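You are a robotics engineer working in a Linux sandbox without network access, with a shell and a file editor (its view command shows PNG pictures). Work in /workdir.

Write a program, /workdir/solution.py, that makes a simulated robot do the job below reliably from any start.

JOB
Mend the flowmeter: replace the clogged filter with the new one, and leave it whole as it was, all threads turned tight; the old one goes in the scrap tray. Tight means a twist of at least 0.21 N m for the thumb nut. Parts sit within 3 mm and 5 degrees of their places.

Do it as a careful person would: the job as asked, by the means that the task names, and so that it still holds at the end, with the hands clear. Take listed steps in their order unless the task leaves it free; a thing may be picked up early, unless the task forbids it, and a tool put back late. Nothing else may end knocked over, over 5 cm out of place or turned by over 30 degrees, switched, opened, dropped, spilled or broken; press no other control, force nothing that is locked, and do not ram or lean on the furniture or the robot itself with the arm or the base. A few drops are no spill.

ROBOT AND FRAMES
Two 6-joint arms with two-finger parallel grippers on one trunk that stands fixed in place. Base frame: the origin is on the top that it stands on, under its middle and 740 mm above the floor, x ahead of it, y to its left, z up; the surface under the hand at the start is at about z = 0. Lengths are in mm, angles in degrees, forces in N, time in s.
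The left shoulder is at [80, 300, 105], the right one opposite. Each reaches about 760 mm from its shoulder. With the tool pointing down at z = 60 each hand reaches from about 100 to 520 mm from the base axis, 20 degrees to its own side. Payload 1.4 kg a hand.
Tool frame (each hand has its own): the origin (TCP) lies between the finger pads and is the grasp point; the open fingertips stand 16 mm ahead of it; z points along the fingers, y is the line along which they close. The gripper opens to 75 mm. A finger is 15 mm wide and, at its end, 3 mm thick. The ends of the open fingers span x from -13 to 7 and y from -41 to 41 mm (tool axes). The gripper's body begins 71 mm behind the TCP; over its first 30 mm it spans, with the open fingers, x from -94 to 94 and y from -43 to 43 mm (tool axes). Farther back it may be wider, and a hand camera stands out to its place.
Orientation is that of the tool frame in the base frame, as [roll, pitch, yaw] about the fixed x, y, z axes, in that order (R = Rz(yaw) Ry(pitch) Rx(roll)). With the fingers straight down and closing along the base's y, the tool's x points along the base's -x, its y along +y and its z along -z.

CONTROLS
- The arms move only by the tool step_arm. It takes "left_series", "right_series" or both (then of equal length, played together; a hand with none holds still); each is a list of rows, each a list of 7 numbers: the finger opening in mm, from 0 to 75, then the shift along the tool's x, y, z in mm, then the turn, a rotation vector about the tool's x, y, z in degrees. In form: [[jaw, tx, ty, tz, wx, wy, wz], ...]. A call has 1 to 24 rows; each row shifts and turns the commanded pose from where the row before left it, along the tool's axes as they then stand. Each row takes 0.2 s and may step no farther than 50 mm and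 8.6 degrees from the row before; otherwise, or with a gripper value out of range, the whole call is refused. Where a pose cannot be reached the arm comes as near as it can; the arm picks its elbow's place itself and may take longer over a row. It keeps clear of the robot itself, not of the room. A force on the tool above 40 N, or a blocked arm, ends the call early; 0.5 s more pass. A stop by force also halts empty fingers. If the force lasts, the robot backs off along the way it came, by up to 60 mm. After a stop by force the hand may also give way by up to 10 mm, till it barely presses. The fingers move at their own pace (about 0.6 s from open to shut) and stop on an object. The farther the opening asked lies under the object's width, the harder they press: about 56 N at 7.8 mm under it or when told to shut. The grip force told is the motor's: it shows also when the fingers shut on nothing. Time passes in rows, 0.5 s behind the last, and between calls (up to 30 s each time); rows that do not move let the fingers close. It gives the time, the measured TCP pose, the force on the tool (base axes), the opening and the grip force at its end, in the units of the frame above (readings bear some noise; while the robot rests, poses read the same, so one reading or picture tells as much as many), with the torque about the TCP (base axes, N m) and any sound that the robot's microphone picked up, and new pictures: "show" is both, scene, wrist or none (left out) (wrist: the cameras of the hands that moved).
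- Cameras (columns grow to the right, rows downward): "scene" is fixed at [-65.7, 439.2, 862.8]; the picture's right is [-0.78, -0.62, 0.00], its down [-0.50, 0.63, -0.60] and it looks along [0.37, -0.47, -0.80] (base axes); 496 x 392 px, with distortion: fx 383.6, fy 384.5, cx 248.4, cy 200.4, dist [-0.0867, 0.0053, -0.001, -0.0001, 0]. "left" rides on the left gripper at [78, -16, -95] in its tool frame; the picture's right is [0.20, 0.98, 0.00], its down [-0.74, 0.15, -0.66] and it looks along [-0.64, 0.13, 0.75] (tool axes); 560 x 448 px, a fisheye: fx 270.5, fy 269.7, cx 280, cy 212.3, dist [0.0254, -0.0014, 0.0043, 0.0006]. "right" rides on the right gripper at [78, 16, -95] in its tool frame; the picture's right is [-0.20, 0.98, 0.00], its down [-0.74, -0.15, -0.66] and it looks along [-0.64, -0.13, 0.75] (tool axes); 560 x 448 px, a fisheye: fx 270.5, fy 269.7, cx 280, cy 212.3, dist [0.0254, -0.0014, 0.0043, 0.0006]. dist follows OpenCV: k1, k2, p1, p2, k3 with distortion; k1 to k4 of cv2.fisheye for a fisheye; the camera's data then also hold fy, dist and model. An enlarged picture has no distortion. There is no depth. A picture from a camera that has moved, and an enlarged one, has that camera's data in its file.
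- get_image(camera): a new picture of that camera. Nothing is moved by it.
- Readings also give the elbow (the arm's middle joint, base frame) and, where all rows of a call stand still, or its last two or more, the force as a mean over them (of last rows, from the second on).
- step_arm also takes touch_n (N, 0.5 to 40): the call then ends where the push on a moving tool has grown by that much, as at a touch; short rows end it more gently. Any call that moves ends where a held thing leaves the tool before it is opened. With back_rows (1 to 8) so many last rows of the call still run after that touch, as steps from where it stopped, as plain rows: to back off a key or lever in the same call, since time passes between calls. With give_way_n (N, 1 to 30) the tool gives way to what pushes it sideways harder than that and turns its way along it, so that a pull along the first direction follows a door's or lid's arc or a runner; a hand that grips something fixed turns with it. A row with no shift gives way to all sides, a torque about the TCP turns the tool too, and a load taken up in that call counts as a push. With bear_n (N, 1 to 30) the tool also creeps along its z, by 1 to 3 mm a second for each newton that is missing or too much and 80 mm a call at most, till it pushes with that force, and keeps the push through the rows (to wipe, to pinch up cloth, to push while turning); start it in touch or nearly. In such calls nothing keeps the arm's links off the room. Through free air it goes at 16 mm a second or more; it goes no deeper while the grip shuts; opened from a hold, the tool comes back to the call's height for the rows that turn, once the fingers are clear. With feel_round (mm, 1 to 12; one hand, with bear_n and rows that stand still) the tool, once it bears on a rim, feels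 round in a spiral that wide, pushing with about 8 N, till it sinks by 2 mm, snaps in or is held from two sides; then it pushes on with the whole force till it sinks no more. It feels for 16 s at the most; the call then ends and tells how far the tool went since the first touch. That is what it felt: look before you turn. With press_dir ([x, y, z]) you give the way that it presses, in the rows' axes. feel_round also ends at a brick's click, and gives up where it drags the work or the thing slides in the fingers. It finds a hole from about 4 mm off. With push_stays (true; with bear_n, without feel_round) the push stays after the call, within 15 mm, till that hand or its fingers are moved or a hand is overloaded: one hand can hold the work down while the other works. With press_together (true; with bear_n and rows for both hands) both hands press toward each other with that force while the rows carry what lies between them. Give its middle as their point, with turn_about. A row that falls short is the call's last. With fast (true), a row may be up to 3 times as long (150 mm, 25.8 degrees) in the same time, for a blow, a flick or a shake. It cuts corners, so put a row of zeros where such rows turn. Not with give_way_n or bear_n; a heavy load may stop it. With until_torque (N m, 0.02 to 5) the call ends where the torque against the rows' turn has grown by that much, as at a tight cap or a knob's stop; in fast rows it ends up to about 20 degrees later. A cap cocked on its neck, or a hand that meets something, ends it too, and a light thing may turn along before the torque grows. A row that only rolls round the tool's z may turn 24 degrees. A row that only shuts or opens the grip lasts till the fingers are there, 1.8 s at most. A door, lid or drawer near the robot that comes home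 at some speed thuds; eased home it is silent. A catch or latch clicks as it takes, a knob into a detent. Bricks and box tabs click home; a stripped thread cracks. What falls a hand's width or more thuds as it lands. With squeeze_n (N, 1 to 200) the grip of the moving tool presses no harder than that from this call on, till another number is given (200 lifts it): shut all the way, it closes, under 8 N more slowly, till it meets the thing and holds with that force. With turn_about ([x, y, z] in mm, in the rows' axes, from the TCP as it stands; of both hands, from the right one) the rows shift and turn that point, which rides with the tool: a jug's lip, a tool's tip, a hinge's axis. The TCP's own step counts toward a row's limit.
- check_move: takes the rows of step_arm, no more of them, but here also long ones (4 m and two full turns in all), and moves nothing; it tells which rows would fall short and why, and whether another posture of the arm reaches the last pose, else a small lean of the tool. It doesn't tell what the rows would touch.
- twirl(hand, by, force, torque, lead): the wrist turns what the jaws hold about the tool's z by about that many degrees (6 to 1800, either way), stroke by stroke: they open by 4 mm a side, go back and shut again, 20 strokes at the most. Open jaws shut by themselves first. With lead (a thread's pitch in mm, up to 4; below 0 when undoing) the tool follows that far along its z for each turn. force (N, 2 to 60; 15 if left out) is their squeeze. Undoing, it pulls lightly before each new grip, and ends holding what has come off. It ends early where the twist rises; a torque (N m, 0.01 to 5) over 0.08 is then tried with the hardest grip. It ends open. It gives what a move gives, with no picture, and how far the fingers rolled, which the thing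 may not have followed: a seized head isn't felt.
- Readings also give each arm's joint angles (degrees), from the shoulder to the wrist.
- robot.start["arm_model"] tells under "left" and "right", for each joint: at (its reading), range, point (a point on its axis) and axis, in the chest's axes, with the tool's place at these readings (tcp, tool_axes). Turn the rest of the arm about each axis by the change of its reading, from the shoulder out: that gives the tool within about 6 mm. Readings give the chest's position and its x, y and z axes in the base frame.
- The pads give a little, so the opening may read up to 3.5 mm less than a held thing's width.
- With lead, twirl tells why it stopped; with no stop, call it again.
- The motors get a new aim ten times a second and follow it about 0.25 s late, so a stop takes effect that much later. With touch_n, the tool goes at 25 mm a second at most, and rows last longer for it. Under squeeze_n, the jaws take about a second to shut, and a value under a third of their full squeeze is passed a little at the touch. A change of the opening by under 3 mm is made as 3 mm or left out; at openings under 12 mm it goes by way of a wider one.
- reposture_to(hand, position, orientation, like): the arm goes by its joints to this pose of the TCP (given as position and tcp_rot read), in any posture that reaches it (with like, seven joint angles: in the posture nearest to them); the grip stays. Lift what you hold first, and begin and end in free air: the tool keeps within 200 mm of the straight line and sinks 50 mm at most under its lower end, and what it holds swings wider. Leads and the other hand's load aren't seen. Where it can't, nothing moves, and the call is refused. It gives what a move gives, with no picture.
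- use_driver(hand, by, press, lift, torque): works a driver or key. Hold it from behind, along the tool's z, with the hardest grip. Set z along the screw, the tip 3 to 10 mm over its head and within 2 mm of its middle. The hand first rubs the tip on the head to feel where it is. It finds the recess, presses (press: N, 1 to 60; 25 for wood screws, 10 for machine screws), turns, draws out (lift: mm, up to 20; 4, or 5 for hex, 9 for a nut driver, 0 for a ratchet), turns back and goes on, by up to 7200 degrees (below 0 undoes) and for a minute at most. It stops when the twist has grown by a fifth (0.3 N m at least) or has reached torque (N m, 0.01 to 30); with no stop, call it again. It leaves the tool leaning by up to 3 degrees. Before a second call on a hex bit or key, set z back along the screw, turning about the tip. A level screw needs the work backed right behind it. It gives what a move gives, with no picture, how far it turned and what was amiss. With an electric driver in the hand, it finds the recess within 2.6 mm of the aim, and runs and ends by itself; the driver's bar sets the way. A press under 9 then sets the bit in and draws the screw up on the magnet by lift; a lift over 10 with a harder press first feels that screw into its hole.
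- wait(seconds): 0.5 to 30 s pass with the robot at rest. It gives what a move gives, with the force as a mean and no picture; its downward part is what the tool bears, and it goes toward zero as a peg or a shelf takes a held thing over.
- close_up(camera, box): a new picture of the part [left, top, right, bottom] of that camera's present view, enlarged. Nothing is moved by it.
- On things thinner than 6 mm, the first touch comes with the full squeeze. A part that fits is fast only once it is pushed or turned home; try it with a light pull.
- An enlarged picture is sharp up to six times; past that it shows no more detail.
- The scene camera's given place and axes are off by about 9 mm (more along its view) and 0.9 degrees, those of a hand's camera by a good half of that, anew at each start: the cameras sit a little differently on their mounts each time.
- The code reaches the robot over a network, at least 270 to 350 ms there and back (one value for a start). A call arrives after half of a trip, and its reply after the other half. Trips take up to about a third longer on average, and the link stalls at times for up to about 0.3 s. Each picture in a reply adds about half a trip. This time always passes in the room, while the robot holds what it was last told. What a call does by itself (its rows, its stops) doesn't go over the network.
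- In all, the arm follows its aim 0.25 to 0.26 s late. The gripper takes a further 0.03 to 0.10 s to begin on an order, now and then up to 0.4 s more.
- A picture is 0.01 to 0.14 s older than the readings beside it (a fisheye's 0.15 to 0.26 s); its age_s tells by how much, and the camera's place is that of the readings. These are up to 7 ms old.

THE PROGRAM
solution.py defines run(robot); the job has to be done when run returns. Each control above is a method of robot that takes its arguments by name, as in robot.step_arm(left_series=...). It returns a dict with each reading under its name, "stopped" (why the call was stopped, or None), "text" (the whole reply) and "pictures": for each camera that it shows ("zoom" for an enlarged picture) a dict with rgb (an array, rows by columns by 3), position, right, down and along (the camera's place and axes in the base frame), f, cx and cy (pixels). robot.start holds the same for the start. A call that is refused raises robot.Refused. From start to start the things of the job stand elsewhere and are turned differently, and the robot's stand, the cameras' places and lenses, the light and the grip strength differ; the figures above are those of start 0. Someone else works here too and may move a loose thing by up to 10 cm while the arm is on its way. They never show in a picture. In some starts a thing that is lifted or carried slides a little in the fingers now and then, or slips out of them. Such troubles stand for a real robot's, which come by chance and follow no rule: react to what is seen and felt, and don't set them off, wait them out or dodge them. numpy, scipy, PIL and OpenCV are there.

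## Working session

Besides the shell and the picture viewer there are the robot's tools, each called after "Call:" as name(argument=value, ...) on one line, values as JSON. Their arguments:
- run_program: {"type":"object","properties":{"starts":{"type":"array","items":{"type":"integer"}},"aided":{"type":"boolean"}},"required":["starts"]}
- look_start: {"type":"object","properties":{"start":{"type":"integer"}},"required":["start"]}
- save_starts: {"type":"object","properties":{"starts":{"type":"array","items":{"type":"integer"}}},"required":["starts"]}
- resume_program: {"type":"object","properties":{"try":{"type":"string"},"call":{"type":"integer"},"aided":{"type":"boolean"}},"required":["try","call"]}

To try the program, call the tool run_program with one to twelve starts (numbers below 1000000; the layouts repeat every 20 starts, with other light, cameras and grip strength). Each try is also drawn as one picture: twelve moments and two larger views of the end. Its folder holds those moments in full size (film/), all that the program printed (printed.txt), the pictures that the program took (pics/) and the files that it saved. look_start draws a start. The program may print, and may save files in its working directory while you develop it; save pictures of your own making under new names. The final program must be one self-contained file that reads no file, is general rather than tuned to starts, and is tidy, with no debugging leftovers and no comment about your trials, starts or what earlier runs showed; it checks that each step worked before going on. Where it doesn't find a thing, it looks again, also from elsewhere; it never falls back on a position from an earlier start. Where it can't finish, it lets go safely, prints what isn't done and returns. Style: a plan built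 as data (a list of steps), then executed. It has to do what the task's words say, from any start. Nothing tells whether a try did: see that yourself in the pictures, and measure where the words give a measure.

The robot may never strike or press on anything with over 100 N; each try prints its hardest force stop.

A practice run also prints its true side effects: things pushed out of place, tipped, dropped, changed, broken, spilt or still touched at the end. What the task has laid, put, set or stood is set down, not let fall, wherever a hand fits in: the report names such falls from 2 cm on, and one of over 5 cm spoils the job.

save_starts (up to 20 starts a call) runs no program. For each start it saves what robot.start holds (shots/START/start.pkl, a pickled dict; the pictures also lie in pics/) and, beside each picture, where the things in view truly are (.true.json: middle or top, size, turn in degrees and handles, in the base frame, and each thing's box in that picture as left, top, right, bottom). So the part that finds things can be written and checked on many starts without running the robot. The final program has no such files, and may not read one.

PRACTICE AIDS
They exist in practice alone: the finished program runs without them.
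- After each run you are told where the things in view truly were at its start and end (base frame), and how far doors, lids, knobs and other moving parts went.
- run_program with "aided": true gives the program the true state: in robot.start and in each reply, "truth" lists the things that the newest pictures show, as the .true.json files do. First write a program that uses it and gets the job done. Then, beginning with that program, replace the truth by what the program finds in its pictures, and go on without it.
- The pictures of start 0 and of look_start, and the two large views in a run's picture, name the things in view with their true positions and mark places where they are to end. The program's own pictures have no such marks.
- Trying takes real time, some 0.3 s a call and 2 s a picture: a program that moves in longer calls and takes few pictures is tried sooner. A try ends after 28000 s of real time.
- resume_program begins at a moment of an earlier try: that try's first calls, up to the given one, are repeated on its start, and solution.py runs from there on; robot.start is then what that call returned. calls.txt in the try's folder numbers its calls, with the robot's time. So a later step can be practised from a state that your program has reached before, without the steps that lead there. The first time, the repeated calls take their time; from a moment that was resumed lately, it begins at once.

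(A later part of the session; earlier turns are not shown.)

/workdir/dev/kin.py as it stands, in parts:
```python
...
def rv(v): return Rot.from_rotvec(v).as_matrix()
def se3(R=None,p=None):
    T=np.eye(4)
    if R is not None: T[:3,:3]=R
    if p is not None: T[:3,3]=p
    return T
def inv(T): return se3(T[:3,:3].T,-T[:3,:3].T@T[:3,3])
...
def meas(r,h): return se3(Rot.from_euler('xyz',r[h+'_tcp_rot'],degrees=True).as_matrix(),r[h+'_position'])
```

Call:
run_program(starts=[8], aided=true)

```text
start 8: the program ran to its end; ended at 51 s after 62 calls; force stops 0; side effects: none; picture: runs/005_start8/film.png
truly, at the start (base frame, mm): new filter middle [402.0, 216.0, 14.0], turned 87.0 degrees; flow straightener middle [360.0, 50.0, 91.0], turned -90.0 degrees; inlet nozzle middle [377.0, 50.0, 93.0], turned -90.0 degrees; thumb nut middle [428.0, 50.0, 70.0], turned -90.0 degrees; thumb nut middle [326.0, 109.0, 70.0], turned -90.0 degrees; thumb nut middle [326.0, -9.0, 70.0], turned -90.0 degrees; scrap top [350.0, -247.0, 4.0], turned -86.0 degrees; scrap tray middle [350.0, -247.0, 20.0], turned -86.0 degrees; calculator middle [690.0, -290.0, 10.0], turned -84.0 degrees; notebook middle [640.0, -480.0, 7.0], turned -104.0 degrees; carton middle [680.0, 520.0, 40.0], turned -85.0 degrees; leaflet middle [667.0, 30.0, 133.0], turned -93.0 degrees
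truly, at the end (base frame, mm): new filter middle [402.0, 216.0, 14.0], turned 87.0 degrees; flow straightener middle [360.0, 50.0, 91.0], turned -90.0 degrees; inlet nozzle middle [377.0, 50.0, 93.0], turned -90.0 degrees; thumb nut middle [428.0, 50.0, 70.0], turned -90.0 degrees; thumb nut middle [326.0, 109.0, 70.0], turned -90.0 degrees; thumb nut middle [326.0, -9.0, 70.0], turned -90.0 degrees; scrap top [350.0, -247.0, 4.0], turned -86.0 degrees; scrap tray middle [350.0, -247.0, 20.0], turned -86.0 degrees; calculator middle [690.0, -290.0, 10.0], turned -84.0 degrees; notebook middle [640.0, -480.0, 7.0], turned -104.0 degrees; leaflet middle [667.0, 30.0, 133.0], turned -93.0 degrees; carton middle [680.0, 520.0, 40.0], turned -85.0 degrees
(-60, 0, 190, 0) 3.8 real 2 [310.1, 89.4, 190.7] [-180.0, 9.3, 140.1] F [2.5, -1.7, 1.5] [0.04, 0.07, 0.0] gap 74.9 0.0 None
(-100, 0, 160, 0) 5.9 real 5 [283.2, 113.2, 159.2] [-180.0, 0.4, 140.0] F [-1.2, 1.7, -0.8] [0.0, -0.1, -0.01] gap 74.9 0.1 None
(-60, 0, 230, 0) 8.3 real 8 [312.2, 89.1, 230.2] [-179.7, 24.5, 140.3] F [-0.6, 0.9, -1.2] [0.07, 0.03, 0.0] gap 74.9 0.1 None
(-30, 0, 180, 0) 10.5 real 11 [340.3, 68.0, 180.7] [179.8, 10.7, 140.2] F [-2.2, 1.9, -2.8] [-0.01, -0.05, -0.01] gap 74.9 0.2 None
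(0, 0, 180, 0) 12.5 real 13 [359.1, 50.8, 182.7] [179.8, 12.0, 140.0] F [-3.6, 4.0, -4.1] [-0.03, -0.06, -0.02] gap 74.9 0.0 None
(-40, -50, 180, 50) 15.5 real 16 [297.4, 36.1, 177.3] [-179.8, 11.7, -177.6] F [1.0, -1.4, 0.4] [-0.02, 0.01, -0.01] gap 74.9 0.1 None
no 0 -60 170 80
(-40, -80, 200, 50) 17.7 real 19 [278.4, 13.9, 198.8] [179.9, 18.8, 177.2] F [2.7, -3.7, 2.9] [0.03, 0.01, 0.01] gap 74.9 0.0 None
(-80, 0, 200, 0) 20.5 real 22 [298.3, 102.0, 201.1] [179.4, 10.1, 140.1] F [1.6, -2.1, 1.9] [0.01, -0.02, 0.04] gap 74.9 0.1 None
(-40, 50, 180, -50) 23.4 real 24 [360.5, 116.2, 181.1] [179.8, 12.4, 98.4] F [-0.3, -0.3, 0.8] [0.04, 0.02, 0.05] gap 74.9 0.1 None
no 0 60 170 -80
(-40, 80, 200, -50) 25.3 real 27 [381.3, 135.9, 196.0] [-179.4, 18.3, 103.4] F [-2.7, 1.6, -3.1] [0.01, -0.06, 0.02] gap 74.9 0.1 None
(-100, 0, 120, 0) 28.2 real 30 [283.1, 112.5, 120.4] [-179.5, 0.6, 139.7] F [2.5, -1.3, 0.7] [-0.02, 0.06, -0.07] gap 74.9 0.1 None
(-110, 0, 90, 0) 30.3 real 32 [275.5, 120.9, 91.3] [179.9, 9.8, 140.3] F [2.0, -1.3, 1.0] [0.03, 0.1, -0.02] gap 74.9 0.0 None
(-100, 0, 160, 0) 32.7 real 35 [282.7, 116.2, 160.2] [179.9, 1.5, 140.2] F [-1.6, 2.0, -1.9] [-0.01, -0.01, -0.02] gap 74.9 0.0 None
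(-60, 0, 190, 0) 34.9 real 38 [315.4, 89.5, 189.6] [179.9, 9.1, 140.3] F [-1.8, 1.6, -1.6] [-0.03, 0.0, 0.06] gap 74.9 0.1 None
 49.6 real 57 [326.3, 297.5, 151.7] [179.5, -0.7, 179.8] F [-3.3, 0.6, -1.9] [0.04, -0.02, -0.01] gap 0.0 42.1 None
```

```bash
cd /workdir; cat > dev/lm.py <<'E'
# montage from log: lm.py run ncols scale tag[,tag] [i,j,k]
import sys,pickle,glob,cv2,numpy as np
def load(run):
    L=[]
    for f in sorted(glob.glob(f'/workdir/runs/{int(run):03d}_*/log_*.pkl')): L+=pickle.load(open(f,'rb'))
    return L
def sheet(ims,n,sc,out='/workdir/view/a.png'):
    ims=[cv2.resize(i,None,fx=sc,fy=sc,interpolation=cv2.INTER_AREA if sc<1 else cv2.INTER_CUBIC) for i in ims]
    H=max(i.shape[0] for i in ims); W=max(i.shape[1] for i in ims); t=[]
    for i in ims:
        c=np.zeros((H,W,3),np.uint8); c[:i.shape[0],:i.shape[1]]=i; t.append(c)
    while len(t)%n: t.append(np.zeros((H,W,3),np.uint8))
    cv2.imwrite(out,np.vstack([np.hstack(t[k:k+n]) for k in range(0,len(t),n)])[:,:,::-1])
def lab(im,s):
    im=np.ascontiguousarray(im).copy(); cv2.putText(im,s,(4,22),0,0.7,(255,255,0),2); return im
if __name__=='__main__':
    L=load(sys.argv[1]); tags=sys.argv[4].split(',')
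    S=[(i,e) for i,e in enumerate(L) if e['tag'] in tags or str(i) in tags or tags==['all']]
    sheet([lab(e['pic']['rgb'],f"{i} {e['tag']}") for i,e in S],int(sys.argv[2]),float(sys.argv[3]))
E
python3 dev/lm.py 5 4 0.7 0,1,8,9,10,11,16,17,20,21,22,23
```

```text
(no output)
```

View /workdir/view/a.png

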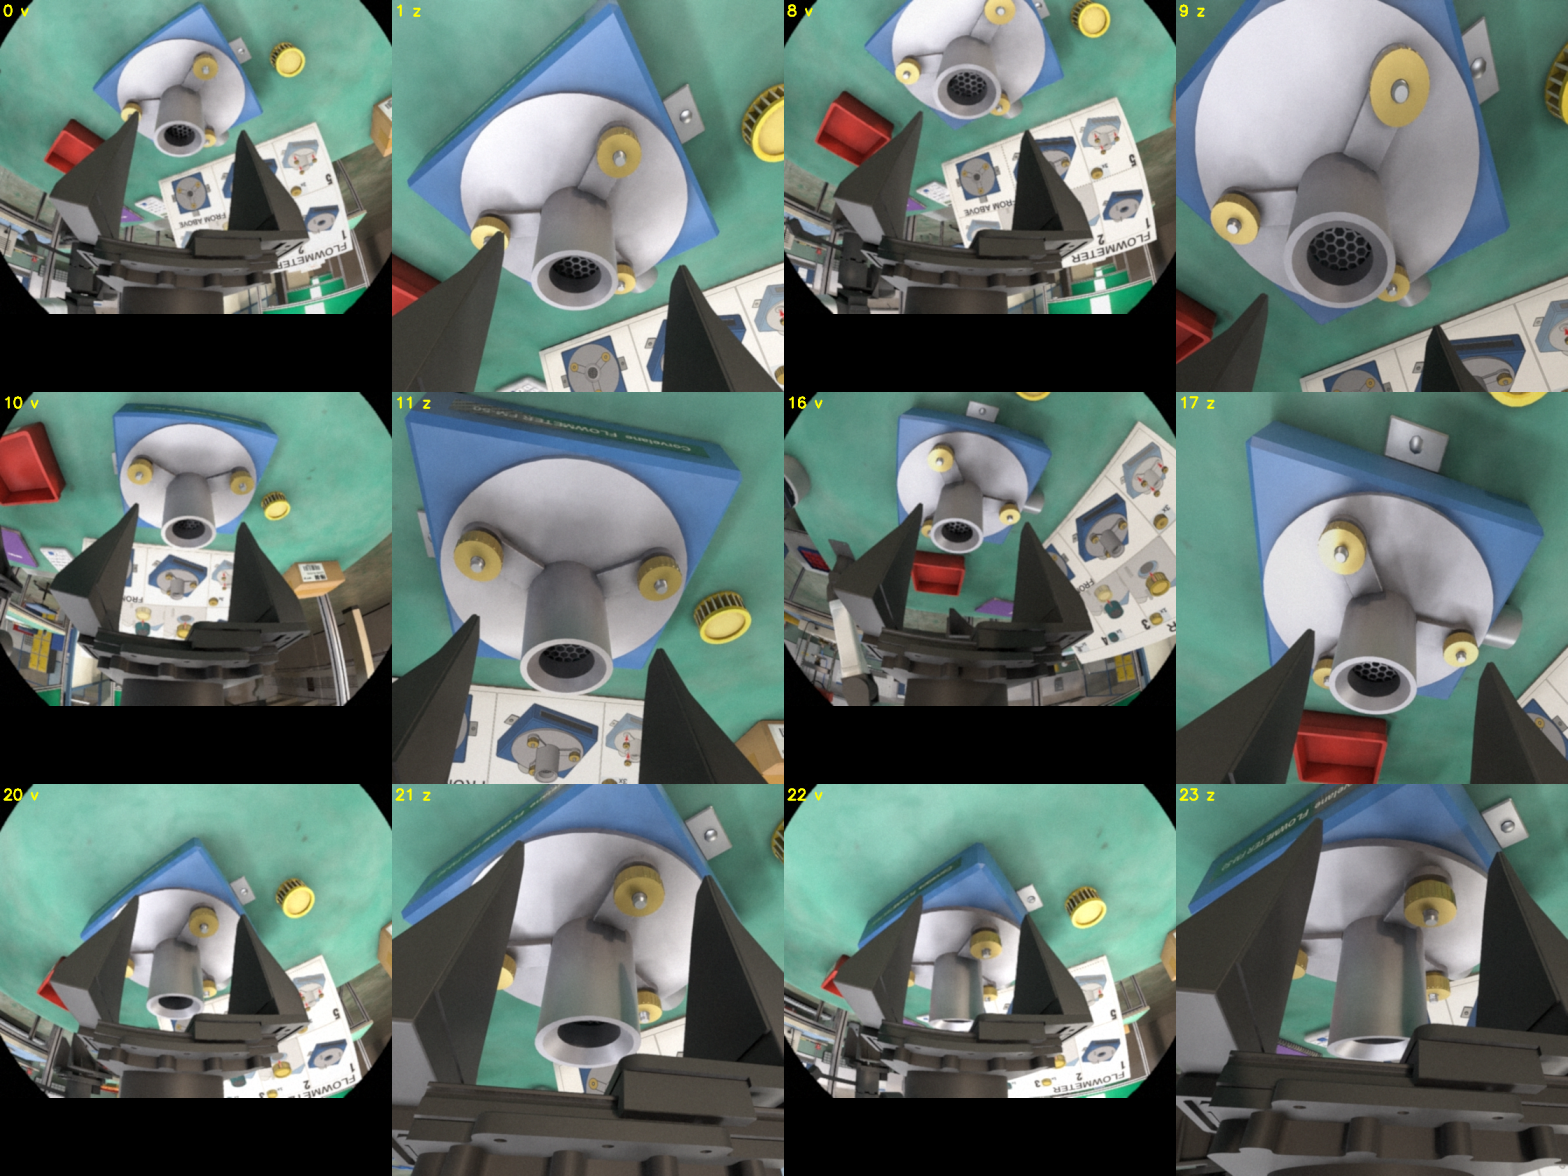

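```bash
cd /workdir; python3 dev/lm.py 5 3 0.95 gz
```

```text
(no output)
```

View /workdir/view/a.png

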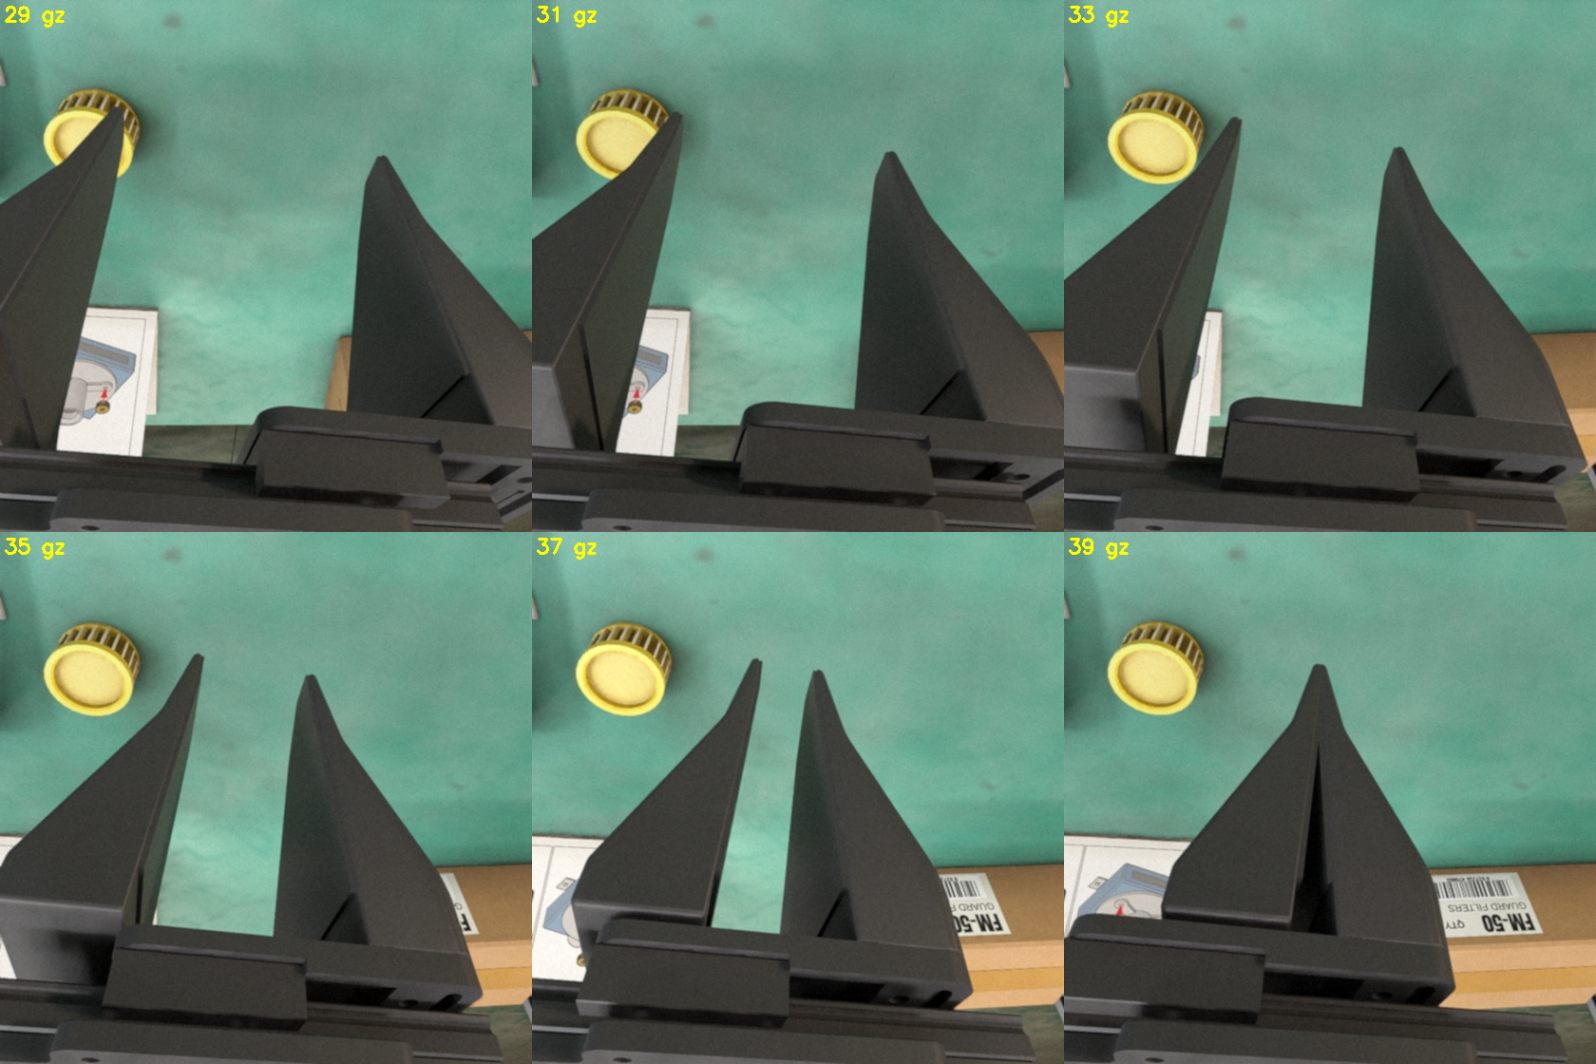

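```bash
cd /workdir; cat > dev/t2.py <<'E'
import sys; sys.path.insert(0,'dev')
from x import *; from lm import *
np.set_printoptions(precision=2)
L=load(5)
def ray(e,uv):
    p=e['pic']; d=np.array([(uv[0]/.95-p['cx'])/p['f'],(uv[1]/.95-p['cy'])/p['f'],1])
    C=inv(e['T'])@se3(np.array([p['right'],p['down'],p['along']]).T,p['position'])
    d=C[:3,:3]@d; return C[:3,3],d/np.linalg.norm(d)
def tri(obs):
    A=np.zeros((3,3));b=np.zeros(3)
    for i,s,uv in obs:
        o,d=ray(L[i],uv); o=o-[0,s*L[i]['gap']/2,0]; M=np.eye(3)-np.outer(d,d); A+=M;b+=M@o
    return np.linalg.solve(A,b)
print([L[i]['gap'] for i in range(29,40,2)], ray(L[29],(0,0))[0])
print('ltip',tri([(29,-1,(121,107)),(31,-1,(146,113)),(33,-1,(173,118)),(35,-1,(198,122)),(37,-1,(224,127))]))
print('rtip',tri([(29,1,(381,156)),(31,1,(358,152)),(33,1,(334,148)),(35,1,(310,143)),(37,1,(286,139))]))
print('rback',tri([(29,1,(367,182)),(31,1,(344,178)),(33,1,(320,175)),(35,1,(299,170))]))
print('rkink',tri([(29,1,(424,220)),(31,1,(398,214)),(33,1,(371,212)),(35,1,(346,208)),(37,1,(316,204)),(39,1,(284,199))]))
print('lkink',tri([(35,-1,(160,180)),(37,-1,(195,184)),(39,-1,(231,188))]))
print('rk2',tri([(33,1,(476,353)),(35,1,(442,345)),(37,1,(397,341)),(39,1,(356,336))]))
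print('lk2',tri([(35,-1,(8,325)),(37,-1,(56,327)),(39,-1,(112,333))]))
print('ltop',tri([(33,-1,(75,367)),(35,-1,(124,375)),(37,-1,(175,382)),(39,-1,(226,386))]))
print('slot',tri([(29,1,(465,377)),(31,1,(429,372)),(33,1,(391,368)),(35,1,(355,362)),(37,1,(316,357))]))
for i,uv in ((29,(367,182)),(29,(347,410)),(31,(324,407))):
    o,d=ray(L[i],uv); y=L[i]['gap']/2
    print('on plane',[o+d*(y+k-o[1])/d[1] for k in (-3,0,3)])
for i,uv in ((29,(121,150)),(29,(57,450))):
    o,d=ray(L[i],uv); y=-L[i]['gap']/2
    print('on plane',[o+d*(y+k-o[1])/d[1] for k in (-3,0,3)])
E
python3 dev/t2.py
```

```text
[74.9, 60.0, 44.8, 30.0, 14.8, 0.0] [ 76.47 -16.76 -95.52]
ltip [ 3.37 -7.31 20.94]
rtip [ 4.76 -3.63 17.8 ]
rback [-4.86 -4.98 16.58]
rkink [ 4.9   2.96 -9.56]
lkink [ 13.74 -11.9  -20.41]
rk2 [ 13.82  11.3  -53.21]
lk2 [ 12.1  -27.86 -56.86]
ltop [  9.41  -9.53 -61.64]
slot [  3.1    0.1  -51.65]
on plane [array([-7.87, 34.45, 20.85]), array([-12.81,  37.45,  27.66]), array([-17.75,  40.45,  34.48])]
on plane [array([-51.78,  34.45, -34.39]), array([-59.29,  37.45, -30.81]), array([-66.8 ,  40.45, -27.23])]
on plane [array([-50.9 ,  27.  , -34.54]), array([-59.61,  30.  , -30.37]), array([-68.33,  33.  , -26.2 ])]
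on plane [array([  1.82, -40.45,   3.42]), array([ 11.28, -37.45,  -9.12]), array([ 20.73, -34.45, -21.65])]
on plane [array([-38.67, -40.45, -55.92]), array([-24.09, -37.45, -60.94]), array([ -9.5 , -34.45, -65.95])]
```

```bash
cd /workdir; cat > dev/vis.py <<'E'
import cv2
import numpy as np
from scipy.ndimage import gaussian_filter1d
from scipy.spatial import ConvexHull
from kin import *

GREEN, BLUE, METAL, BRASS, YELLOW, TEAL, BLACK, RED, DIRT, ANY = range(10)
PAINT = np.array([[95,165,135],[80,130,200],[185,182,186],[185,155,70],[225,195,65],[25,105,105],[52,52,50],[170,40,35],[110,85,55],[128,128,128]],float)

def tint(rgb):
    c=np.log(rgb+14.0)
    return np.stack([c[...,0]-c[...,1],c[...,2]-c[...,1],c.mean(-1)],-1)

def unit(v): return v/np.maximum(np.linalg.norm(v,axis=-1,keepdims=True),1e-9)
def apply(T,X): return X@T[:3,:3].T+T[:3,3]
def twist(v): return se3(rv(v[3:]),v[:3])
def untwist(T): return np.r_[T[:3,3],Rot.from_matrix(T[:3,:3]).as_rotvec()]

class Picture:
    def __init__(s,d):
        s.img=np.asarray(d['rgb'],np.float32)
        s.size=np.array(s.img.shape[1::-1])
        s.f=np.array([d['f'],d.get('fy',d['f'])]); s.c=np.array([d['cx'],d['cy']])+CO
        s.fisheye=d.get('model')=='fisheye'
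        s.k=np.asarray(d.get('dist',np.zeros(5)),float)
        U,_,V=np.linalg.svd(np.array([d['right'],d['down'],d['along']]).T)
        s.pose=se3(U@V,d['position'])
    def project(s,X):
        k=s.k
        if s.fisheye:
            r=np.maximum(np.hypot(X[...,0],X[...,1]),1e-9); t=np.arctan2(r,X[...,2]); u=np.minimum(t*t,2.0)
            xy=X[...,:2]*(t*(1+u*(k[0]+u*(k[1]+u*(k[2]+u*k[3]))))/r)[...,None]
        else:
            xy=X[...,:2]/np.maximum(X[...,2:],1e-3); x,y=xy[...,0],xy[...,1]; u=np.minimum(x*x+y*y,2.0)
            xy=xy*(1+u*(k[0]+u*(k[1]+u*k[4])))[...,None]+np.stack([2*k[2]*x*y+k[3]*(u+2*x*x),k[2]*(u+2*y*y)+2*k[3]*x*y],-1)
        return xy*s.f+s.c
    def rays(s,uv):
        m=(np.asarray(uv,float)-s.c)/s.f
        for _ in range(6):
            if s.fisheye:
                t=np.maximum(np.linalg.norm(m,axis=-1,keepdims=True),1e-9); d=np.concatenate([m*np.sin(t)/t,np.cos(t)],-1)
            else: d=np.concatenate([m,np.ones_like(m[...,:1])],-1)
            m=m+np.clip((uv-s.project(d))/s.f,-.3,.3)*(0.85 if s.fisheye else 1)
        return unit(d)
    def inside(s,uv,pad=3):
        ok=((uv>pad)&(uv<s.size-1-pad)).all(-1)
        return ok&(np.linalg.norm((uv-s.c)/s.f,axis=-1)<1.04) if s.fisheye else ok
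    def colours(s,uv):
        m=np.asarray(uv,np.float32); m2=m.reshape(-1,m.shape[-2],2)
        return cv2.remap(s.img,m2[...,0],m2[...,1],cv2.INTER_LINEAR,borderMode=cv2.BORDER_REPLICATE).reshape(*m.shape[:-1],3)
CO=0.0

class Round:
    def __init__(s,r,z0,z1,paint,at=(0,0),edges=True):
        s.r,s.z0,s.z1,s.paint,s.at,s.edges=r,z0,z1,paint,np.array(at,float),edges
    def hit(s,o,d):
        m=o[:2]-s.at; a=(d[:,:2]**2).sum(1)+1e-12; b=d[:,:2]@m; q=b*b-a*(m@m-s.r**2); w=np.sqrt(np.maximum(q,0))
        dz=np.where(abs(d[:,2])<1e-9,1e-9,d[:,2]); u,v=(s.z0-o[2])/dz,(s.z1-o[2])/dz
        t0=np.maximum((-b-w)/a,np.minimum(u,v)); t1=np.minimum((-b+w)/a,np.maximum(u,v))
        return np.where((q>0)&(t0<t1)&(t0>0),t0,np.inf)
    def outline(s,eye,gap):
        a=np.linspace(0,2*np.pi,int(np.clip(2*np.pi*s.r/gap,12,240)),endpoint=False); n=np.c_[np.cos(a),np.sin(a)]
        m=eye[:2]-s.at; front=n@m>s.r; X=[];D=[]
        for z,seen in ((s.z0,eye[2]<s.z0),(s.z1,eye[2]>s.z1)):
            k=front!=seen
            X.append(np.c_[s.at+s.r*n,np.full(len(a),z)][k]); D.append(np.c_[-n[:,1],n[:,0],0*a][k])
        if m@m>s.r**2:
            n=int((s.z1-s.z0)/gap); z=s.z0+(np.arange(n)+.5)/max(n,1)*(s.z1-s.z0)
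            for side in (-1,1):
                b=np.arctan2(m[1],m[0])+side*np.arccos(s.r/np.linalg.norm(m))
                X.append(np.c_[np.tile(s.at+s.r*np.array([np.cos(b),np.sin(b)]),(n,1)),z]); D.append(np.tile([0,0,1.],(n,1)))
        return np.vstack(X),np.vstack(D)

class Block:
    def __init__(s,corners,paint,edges=True):
        s.v=np.array(corners,float); s.paint=paint; s.edges=edges; h=ConvexHull(s.v)
        s.faces=h.equations
        s.links=np.array([(i,j,*np.delete(h.simplices[i],k)) for i in range(len(h.simplices)) for k,j in enumerate(h.neighbors[i]) if i<j])
    def hit(s,o,d):
        num=-(s.faces[:,:3]@o+s.faces[:,3]); den=d@s.faces[:,:3].T; t=num/np.where(abs(den)<1e-9,1e-9,den)
        t0=np.where(den<=-1e-9,t,-np.inf).max(1); t1=np.where(den>-1e-9,t,np.inf).min(1)
        return np.where((t0<t1)&(t0>0),t0,np.inf)
    def outline(s,eye,gap):
        seen=s.faces[:,:3]@eye+s.faces[:,3]>0; X=[np.zeros((0,3))];D=[np.zeros((0,3))]
        for _,_,i,j in s.links[seen[s.links[:,0]]!=seen[s.links[:,1]]]:
            e=s.v[j]-s.v[i]; n=int(np.linalg.norm(e)/gap+.5)
            X.append(s.v[i]+np.outer((np.arange(n)+.5)/max(n,1),e)); D.append(np.tile(unit(e),(n,1)))
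        return np.vstack(X),np.vstack(D)

def cast(bodies,rays):
    depth=np.full(len(rays),np.inf); paint=np.full(len(rays),GREEN)
    for solids,T in bodies:
        o=inv(T)[:3,3]; d=rays@T[:3,:3]
        for b in solids:
            t=b.hit(o,d); k=t<depth; depth[k]=t[k]; paint[k]=b.paint
    return depth,paint

def contour(pic,solids,T,others,px=5,clear=2.5):
    eye=inv(T)[:3,3]; gap=px*max(np.linalg.norm(eye),60)/pic.f[0]
    parts=[(b,*b.outline(eye,gap)) for b in solids if b.edges]
    X=np.vstack([p[1] for p in parts]); D=np.vstack([p[2] for p in parts]); own=np.concatenate([np.full(len(p[1]),p[0].paint) for p in parts])
    Y=apply(T,X); uv=pic.project(Y); t=unit(pic.project(apply(T,X+.05*D))-uv); n=np.c_[-t[:,1],t[:,0]]
    k=pic.inside(uv,5)&(Y[:,2]>5)
    X,Y,uv,n,own=X[k],Y[k],uv[k],n[k],own[k]
    probe=uv+np.array([-clear,-.4,.4,clear,0])[:,None,None]*n
    depth,paint=cast([(solids,T)]+others,pic.rays(probe.reshape(-1,2)))
    depth,paint=depth.reshape(5,-1),paint.reshape(5,-1)
    k=(depth[4]>np.linalg.norm(Y,axis=1)-2.5)&(paint[0]==paint[1])&(paint[2]==paint[3])&(paint[1]!=paint[2])&(paint!=ANY).all(0)&((paint[1]==own)|(paint[2]==own))
    return X[k],uv[k],n[k],paint[1][k],paint[2][k]

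def profiles(pic,uv,n,reach):
    s=np.arange(-reach-4,reach+4.01,.5); t=np.c_[n[:,1],-n[:,0]]
    at=uv[:,None]+s[None,:,None]*n[:,None]
    return s,sum(pic.colours(at+k*t[:,None]) for k in (-1.5,-.5,.5,1.5))/4,pic.inside(at,1)

def response(rgb,a,b):
    d=tint(PAINT[b])-tint(PAINT[a]); d[:,2]*=np.where((a==BLACK)|(b==BLACK)|(a==TEAL)|(b==TEAL)|(a==DIRT)|(b==DIRT),1,0)
    g=gaussian_filter1d(tint(rgb),2.4,axis=1,order=1,mode='nearest')*7.5
    along=np.einsum('nsk,nk->ns',g,d)/(d*d).sum(1)[:,None]
    off=np.linalg.norm((g-along[...,None]*d[:,None])[...,:2],axis=-1)/np.linalg.norm(d,axis=1)[:,None]
    return along-.4*off

def sharpen(s,rgb,i):
    rows=np.arange(len(i))[:,None]; w=rgb[rows,np.clip(i[:,None]+np.arange(-6,7),0,len(s)-1)]
    lo,hi=w[:,:3].mean(1),w[:,-3:].mean(1); d=hi-lo
    v=np.einsum('nsk,nk->ns',w-lo[:,None],d)/((d*d).sum(1)[:,None]+1e-6)
    return s[i]+(.5-np.clip(v[:,2:-2],-.2,1.2)).sum(1)*.5

def measure(pic,uv,n,a,b,reach):
    s,rgb,ok=profiles(pic,uv,n,reach); R=response(rgb,a,b)*ok
    peak=(R>=np.roll(R,1,1))&(R>=np.roll(R,-1,1))&(abs(s)<=reach)
    i=np.argmax(np.minimum(R,.8)*peak*np.exp(-.5*(s/(.7*reach))**2),1)
    strength=R[np.arange(len(i)),i]*peak[np.arange(len(i)),i]
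    return sharpen(s,rgb,i),strength>.22

def best_shift(pic,uv,n,a,b,reach):
    s,rgb,ok=profiles(pic,uv,n,reach*1.3); R=gaussian_filter1d(np.clip(response(rgb,a,b)-.1,0,.6)*ok,2+reach/6,axis=1)
    g=np.linspace(-reach,reach,41); G=np.stack(np.meshgrid(g,g),-1).reshape(-1,2); G=G[np.hypot(*G.T)<=reach]
    i=np.clip(np.round((G@n.T-s[0])*2).astype(int),0,len(s)-1)
    return G[np.argmax(R[np.arange(len(n)),i].sum(1)*(1-.25*(G*G).sum(1)/reach**2))]

def jacobian(pic,T,X,n):
    J=np.zeros((len(X),6)); uv=pic.project(apply(T,X))
    for k,h in enumerate((1e-2,)*3+(1e-4,)*3):
        J[:,k]=((pic.project(apply(T@twist(np.eye(6)[k]*h),X))-uv)*n).sum(1)/h
    return J

def fit(pic,solids,T0,others,info,search=12,dbg=None):
    """T0: body in camera. info: prior information of the body-frame twist."""
    T=T0.copy(); scale=max(pic.f[0]/270,1)**.5
    X,uv,n,a,b=contour(pic,solids,T,others)
    if len(X)<12: return None
    if search>6:
        m=uv.mean(0); u,v=pic.rays(np.array([m,m+best_shift(pic,uv,n,a,b,search)]))
        T=se3(rv(np.cross(u,v)))@T
    for reach in [r for r in (12,8) if r<search*.6]+[5,4,3,2.5]:
        X,uv,n,a,b=contour(pic,solids,T,others)
        if len(X)<12: return None
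        e,ok=measure(pic,uv,n,a,b,reach); J=jacobian(pic,T,X,n)
        x0=untwist(inv(T0)@T); x=np.zeros(6); sigma=1.2 if reach>3 else .8
        for c in (reach/2,reach/3,reach/4,reach/4):
            w=ok/(1+((e-J@x)/c)**2)**2/sigma**2; H=J.T@(J*w[:,None])
            x=np.linalg.solve(H+info,J.T@(w*e)-info@x0)
        T=T@twist(x)
    r=e-J@x; good=ok&(abs(r)<1.0*scale)
    if dbg is not None: dbg.update(uv=uv,n=n,e=e,ok=ok,good=good,X=X,r=r,a=a,b=b)
    return dict(T=T,H=H,share=good.mean(),count=int(good.sum()),rms=float(np.sqrt(np.mean(r[good]**2))) if good.any() else 9)

def prior(mm,deg): return np.diag(1/np.r_[np.broadcast_to(mm,3),np.radians(np.broadcast_to(deg,3))]**2)
E
cat > dev/dbg.py <<'E'
from vis import *
def draw(pic,bodies,sc=1,d=None,col=(255,0,255),im=None):
    if im is None: im=cv2.resize(pic.img.astype(np.uint8),None,fx=sc,fy=sc,interpolation=cv2.INTER_CUBIC)
    P=lambda u:tuple(int(round(x*16)) for x in (u+.5)*sc-.5)
    for solids,T in bodies:
        eye=inv(T)[:3,3]
        for b in solids:
            X,_=b.outline(eye,5*max(np.linalg.norm(eye),60)/pic.f[0]/sc)
            if not len(X): continue
            Y=apply(T,X); uv=pic.project(Y); k=pic.inside(uv)&(Y[:,2]>0)
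            if not k.any(): continue
            dep,_=cast(bodies,pic.rays(uv[k]))
            for u in uv[k][dep>np.linalg.norm(Y[k],axis=1)-2.5]: cv2.circle(im,P(u),8,col,-1,cv2.LINE_AA,4)
    if d:
        for u,n,e,ok,g in zip(d['uv'],d['n'],d['e'],d['ok'],d['good']):
            cv2.circle(im,P(u+n*e*ok),16,(0,255,0) if g else (255,0,0) if ok else (0,0,255),-1,cv2.LINE_AA,4)
    return im
def dots(pic,T,X,im,sc=1,col=(255,0,0)):
    for u in pic.project(apply(T,np.array(X,float))): cv2.circle(im,tuple(int(round(x*16)) for x in (u+.5)*sc-.5),12,col,-1,cv2.LINE_AA,4)
    return im
def ring(r,z,at=(0,0),n=60):
    a=np.linspace(0,2*np.pi,n,endpoint=False); return np.c_[at[0]+r*np.cos(a),at[1]+r*np.sin(a),np.full(n,z)]
E
cat > dev/t3.py <<'E'
import sys,json; sys.path.insert(0,'dev')
from dbg import *; from lm import *
from scipy.optimize import least_squares
np.set_printoptions(precision=2,suppress=True)
d=json.load(open('runs/003_start8/pics/006_zoom.json')); d['rgb']=cv2.imread('runs/003_start8/pics/006_zoom.png')[:,:,::-1]
p=Picture(d); T=inv(p.pose)@se3(None,[360,50,0])
S=[(68*np.cos(a),68*np.sin(a)) for a in np.radians([0,120,240])]
# stud tops and tube top from the picture
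X=np.array([[*S[0],85],[*S[1],85],[*S[2],85],[0,0,130]]); uv=np.array([[1309-992,475-388],[1139-992,506-388],[1270-992,602-388],[1240-992,475-388]])
r=least_squares(lambda x:np.r_[(p.project(apply(se3(rv(x))@T,X))-uv).ravel()],np.zeros(3)); print(r.fun); T=se3(rv(r.x))@T
def base(h,H,c): return Block([(sx*x,sy*y,z) for sx in(-1,1) for sy in(-1,1) for x,y,z in ((h,h-c,0),(h-c,h,0),(h,h-c,H-c),(h-c,h,H-c),(h-c,h-c,H))],BLUE)
M=[base(90,50,5),Round(85,50,56,METAL),Round(28,56,130,METAL)]+[Round(14,62,78,BRASS,s) for s in S]+[Round(4,56,86,METAL,s) for s in S]
cv2.imwrite('view/a.png',draw(p,[(M,T)],3)[:,:,::-1])
E
python3 dev/t3.py
```

```text
[ 0.05 -1.86  0.12 -0.3  -0.63  0.7   0.46  1.46]
```

View /workdir/view/a.png

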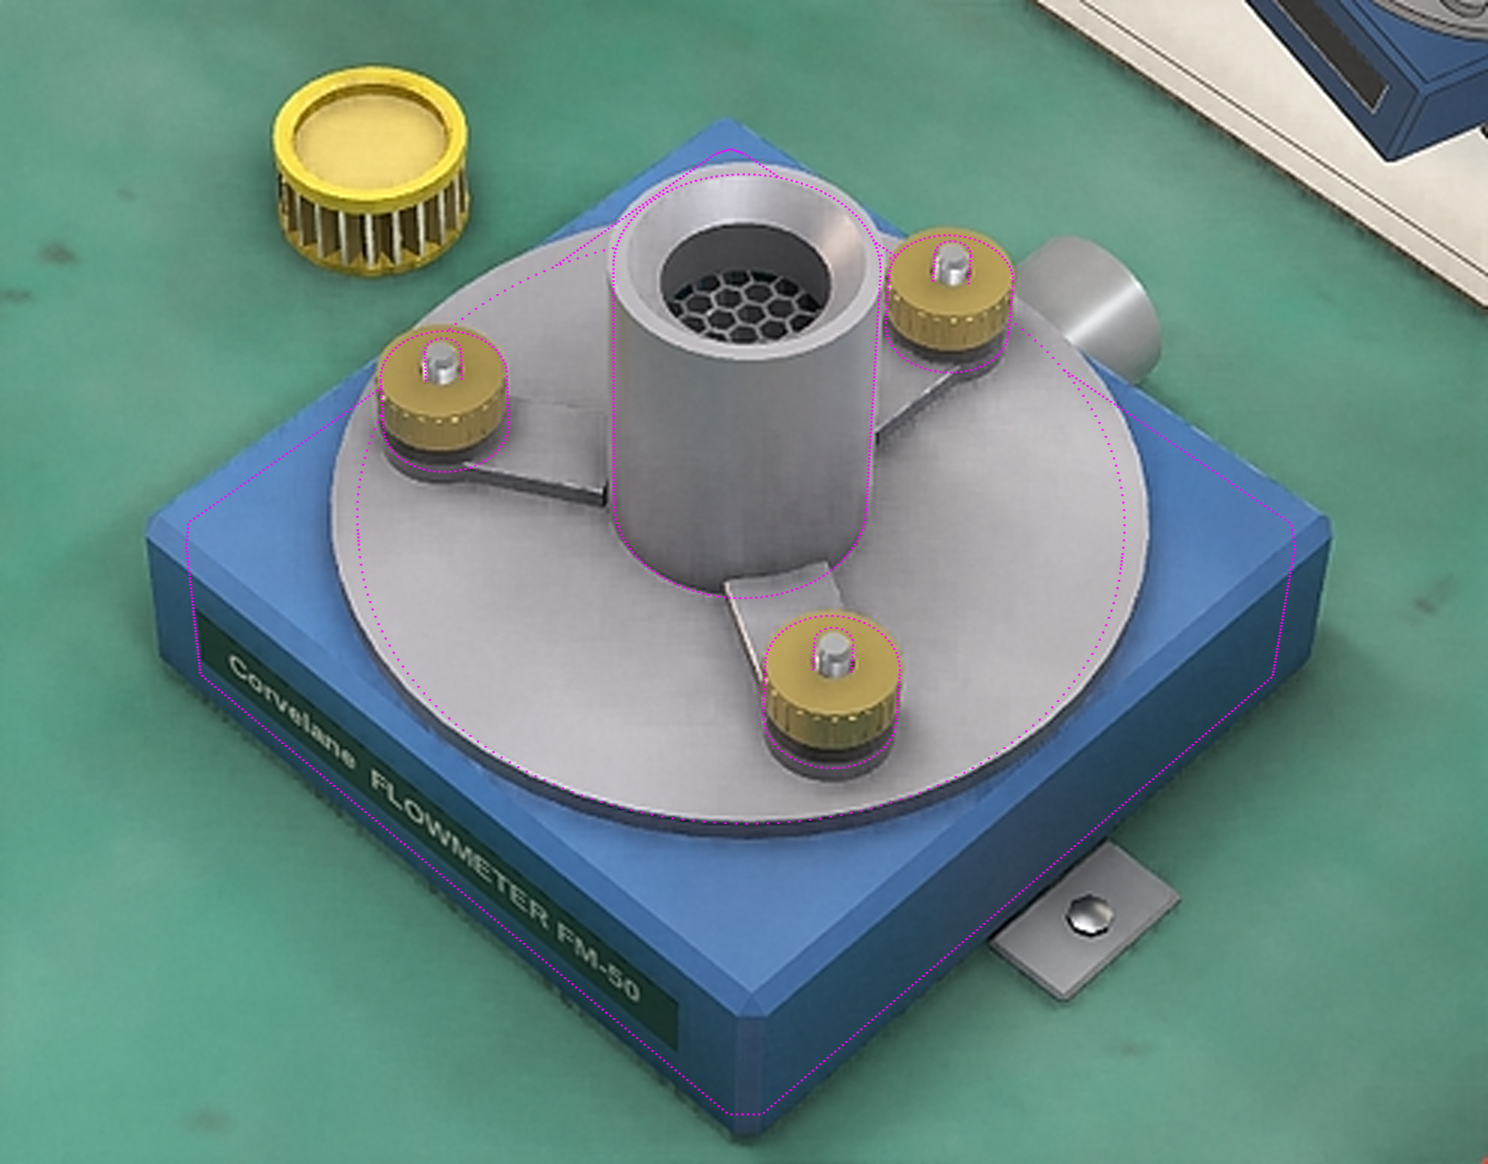

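```bash
cd /workdir; cat > dev/dims.py <<'E'
from dbg import *
from scipy.spatial import cKDTree
def fitdims(build,p0,free,views,rounds=4,verbose=True,reaches=(6,4,3,2.5,2.5,2.5)):
    """views: dict(pic,T,others(p)->list,info,T0, [arg]); build(p,view)->solids"""
    p=dict(p0)
    for it in range(rounds):
        H=np.eye(len(free))/9.; g=np.array([(p0[k]-p[k])/9. for k in free]); keep=[]; allr=[]
        for v in views:
            pic=v['pic']; S=build(p,v); X,uv,n,a,b=contour(pic,S,v['T'],v['others'])
            e,ok=measure(pic,uv,n,a,b,reaches[it]); J=jacobian(pic,v['T'],X,n); eye=inv(v['T'])[:3,3]
            def dist(S):
                O=[s.outline(eye,.4) for s in S if s.edges]; XX=np.vstack([o[0] for o in O]); DD=np.vstack([o[1] for o in O])
                i=cKDTree(XX).query(X)[1]; Q=XX[i]+DD[i]*((X-XX[i])*DD[i]).sum(1)[:,None]
                return ((pic.project(apply(v['T'],Q))-uv)*n).sum(1)
            d0=dist(S); K=np.stack([(dist(build({**p,k:p[k]+.1},v))-d0)/.1 for k in free],1)
            K[abs(K)>8*pic.f[0]/np.linalg.norm(eye)+5]=0
            w=ok/(1+(e/(reaches[it]/2.5))**2)**2/.8**2; x0=untwist(inv(v['T0'])@v['T'])
            A=J.T@(J*w[:,None])+v['info']; B=J.T@(K*w[:,None]); ga=J.T@(w*e)-v['info']@x0
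            H+=K.T@(K*w[:,None])-B.T@np.linalg.solve(A,B); g+=K.T@(w*e)-B.T@np.linalg.solve(A,ga); keep.append((A,B,ga)); allr.append(e[ok])
        dp=np.linalg.solve(H,g)
        for k,d in zip(free,dp): p[k]+=d
        for v,(A,B,ga) in zip(views,keep): v['T']=v['T']@twist(np.linalg.solve(A,ga-B@dp))
        if verbose: print('mad %.2f'%np.median(abs(np.concatenate(allr))),{k:round(float(p[k]),2) for k in free})
    print('sd',dict(zip(free,np.sqrt(np.diag(np.linalg.inv(H))).round(2).tolist())))
    return p
E
cat > dev/t4.py <<'E'
import sys,json; sys.path.insert(0,'dev')
from dims import *; from lm import *
np.set_printoptions(precision=2,suppress=True)
F=dict(x0=4,z0=17,t0=2,xb=-3,x1=8,z1=-13,t1=7,x2=13,z2=-55,t2=19.5,x3=-38,z3=-55)
def fingers(p,v):
    out=[]; g=v['gap']/2
    for s in (-1,1):
        xm=p['xb']+(p['x3']-p['xb'])*(p['z1']-p['z0'])/(p['z3']-p['z0'])
        mid=[(p['x1'],0,p['z1']),(p['x1'],p['t1'],p['z1']),(xm,0,p['z1']),(xm,p['t1']*.6,p['z1'])]
        tip=[(p['x0'],0,p['z0']),(p['x0'],p['t0'],p['z0']),(p['xb'],0,p['z0']),(p['xb'],p['t0']*.9,p['z0'])]
        top=[(p['x2'],0,p['z2']),(p['x2'],p['t2'],p['z2']),(p['x3'],0,p['z3']),(p['x3'],p['t2']*.6,p['z3'])]
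        for c in (tip+mid,mid+top): out.append(Block([(x,s*(g+y),z) for x,y,z in c],BLACK))
    return out
PALM=[Block([(x,y,z) for x in(-94,18) for y in(-70,70) for z in(-52,-95)],ANY,False)]
if __name__=='__main__':
    V=[]
    for s in range(20):
        st=pickle.load(open(f'shots/{s}/start.pkl','rb'))
        for h in ('left','right'):
            pic=Picture(st['pictures'][h]); T0=inv(pic.pose)@meas(st,h)
            V.append(dict(pic=pic,T0=T0,T=T0,gap=st[h+'_finger_gap'],info=prior(4,.4),h=h,s=s))
    for e in load(5)[28:]:
        pic=Picture(e['pic']); T0=inv(pic.pose)@e['T']; V.append(dict(pic=pic,T0=T0,T=T0,gap=e['gap'],info=prior(20,.4),h='x',s=8))
    for v in V:
        r=fit(v['pic'],fingers(F,v),v['T0'],[(PALM,v['T0'])],prior(6,3),search=24*v['pic'].f[0]/270)
        D=inv(v['T0'])@r['T']; v['T']=v['T0']@se3(None,D[:3,3])
        r=fit(v['pic'],fingers(F,v),v['T'],[(PALM,v['T'])],prior(6,.4),search=6); v['T']=r['T']; v['others']=[(PALM,v['T'])]; v['share']=r['share']
    print([round(float(v['share']),2) for v in V])
    V=[v for v in V if v['share']>.3]
    F=fitdims(fingers,F,[k for k in F if k not in('z2','z3')],V,6)
    for h in ('left','right'):
        E=np.array([untwist(inv(v['T0'])@v['T'])*[1,1,1,57.3,57.3,57.3] for v in V if v['h']==h]); print(h,E.mean(0),E.std(0))
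        E=np.array([inv(v['T'])[:3,3] for v in V if v['h']==h]); print(' true',E.mean(0),E.std(0))
        E=np.array([inv(v['T0'])[:3,3] for v in V if v['h']==h]); print(' told',E.mean(0),E.std(0))
    for v in V:
        if v['s']==8 and v['h']!='right': print(v['gap'],inv(v['T'])[:3,3])
    ims=[]
    for v in [V[0],V[5],V[-11],V[-5]]:
        d={}; S=fingers(F,v); r=fit(v['pic'],S,v['T'],v['others'],prior(6,.4),4,d); ims.append(draw(v['pic'],[(S,r['T'])],1.4,d))
    sheet(ims,2,1)
E
python3 dev/t4.py
```

```text
[0.28, 0.35, 0.43, 0.4, 0.27, 0.41, 0.49, 0.27, 0.43, 0.25, 0.47, 0.33, 0.27, 0.48, 0.41, 0.26, 0.27, 0.46, 0.34, 0.28, 0.26, 0.25, 0.51, 0.49, 0.22, 0.47, 0.51, 0.49, 0.3, 0.31, 0.38, 0.48, 0.27, 0.51, 0.48, 0.45, 0.4, 0.25, 0.48, 0.29, 0.48, 0.27, 0.54, 0.27, 0.55, 0.34, 0.68, 0.61, 0.69, 0.52, 0.65, 0.56]
mad 0.92 {'x0': 7.44, 'z0': 15.58, 't0': 2.66, 'xb': -3.95, 'x1': 7.32, 'z1': -8.83, 't1': 6.77, 'x2': 9.7, 't2': 23.3, 'x3': -54.01}
mad 0.39 {'x0': 7.61, 'z0': 15.24, 't0': 2.63, 'xb': -4.57, 'x1': 7.78, 'z1': -10.77, 't1': 7.02, 'x2': 8.84, 't2': 24.17, 'x3': -56.78}
mad 0.17 {'x0': 7.68, 'z0': 15.09, 't0': 2.6, 'xb': -4.61, 'x1': 8.1, 'z1': -11.99, 't1': 7.11, 'x2': 8.8, 't2': 24.25, 'x3': -57.96}
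mad 0.12 {'x0': 7.68, 'z0': 15.06, 't0': 2.58, 'xb': -4.64, 'x1': 8.26, 'z1': -12.62, 't1': 7.15, 'x2': 8.87, 't2': 24.17, 'x3': -58.24}
mad 0.11 {'x0': 7.68, 'z0': 15.06, 't0': 2.57, 'xb': -4.67, 'x1': 8.32, 'z1': -12.85, 't1': 7.15, 'x2': 8.94, 't2': 24.11, 'x3': -58.26}
mad 0.11 {'x0': 7.68, 'z0': 15.07, 't0': 2.56, 'xb': -4.69, 'x1': 8.34, 'z1': -12.91, 't1': 7.15, 'x2': 8.97, 't2': 24.08, 'x3': -58.22}
sd {'x0': 0.69, 'z0': 0.73, 't0': 0.05, 'xb': 0.7, 'x1': 0.69, 'z1': 0.76, 't1': 0.08, 'x2': 0.75, 't2': 0.42, 'x3': 0.98}
left [-1.69  0.75  1.94  0.01  0.05  0.05] [4.05 3.05 5.46 0.19 0.17 0.18]
 true [ 79.6  -16.86 -97.2 ] [4.15 2.64 5.33]
 told [ 77.84 -16.02 -95.34] [1.35 0.87 0.25]
right [-1.36 -2.06  0.26  0.11  0.16 -0.03] [3.14 4.07 5.39 0.21 0.17 0.17]
 true [ 79.57  17.57 -94.64] [3.23 3.45 5.28]
 told [ 77.96  15.64 -94.56] [0.78 0.86 0.15]
74.9 [ 77.76 -11.16 -96.52]
60.0 [ 77.77 -11.37 -96.62]
44.8 [ 76.98 -11.18 -95.75]
44.8 [ 77.3  -11.63 -96.43]
30.0 [ 76.49 -11.51 -95.7 ]
30.0 [ 77.02 -11.54 -96.42]
14.8 [ 75.13 -10.49 -94.53]
14.8 [ 75.52 -10.89 -95.13]
0.0 [  87.09  -12.79 -108.89]
0.0 [  85.97  -12.72 -108.03]
```

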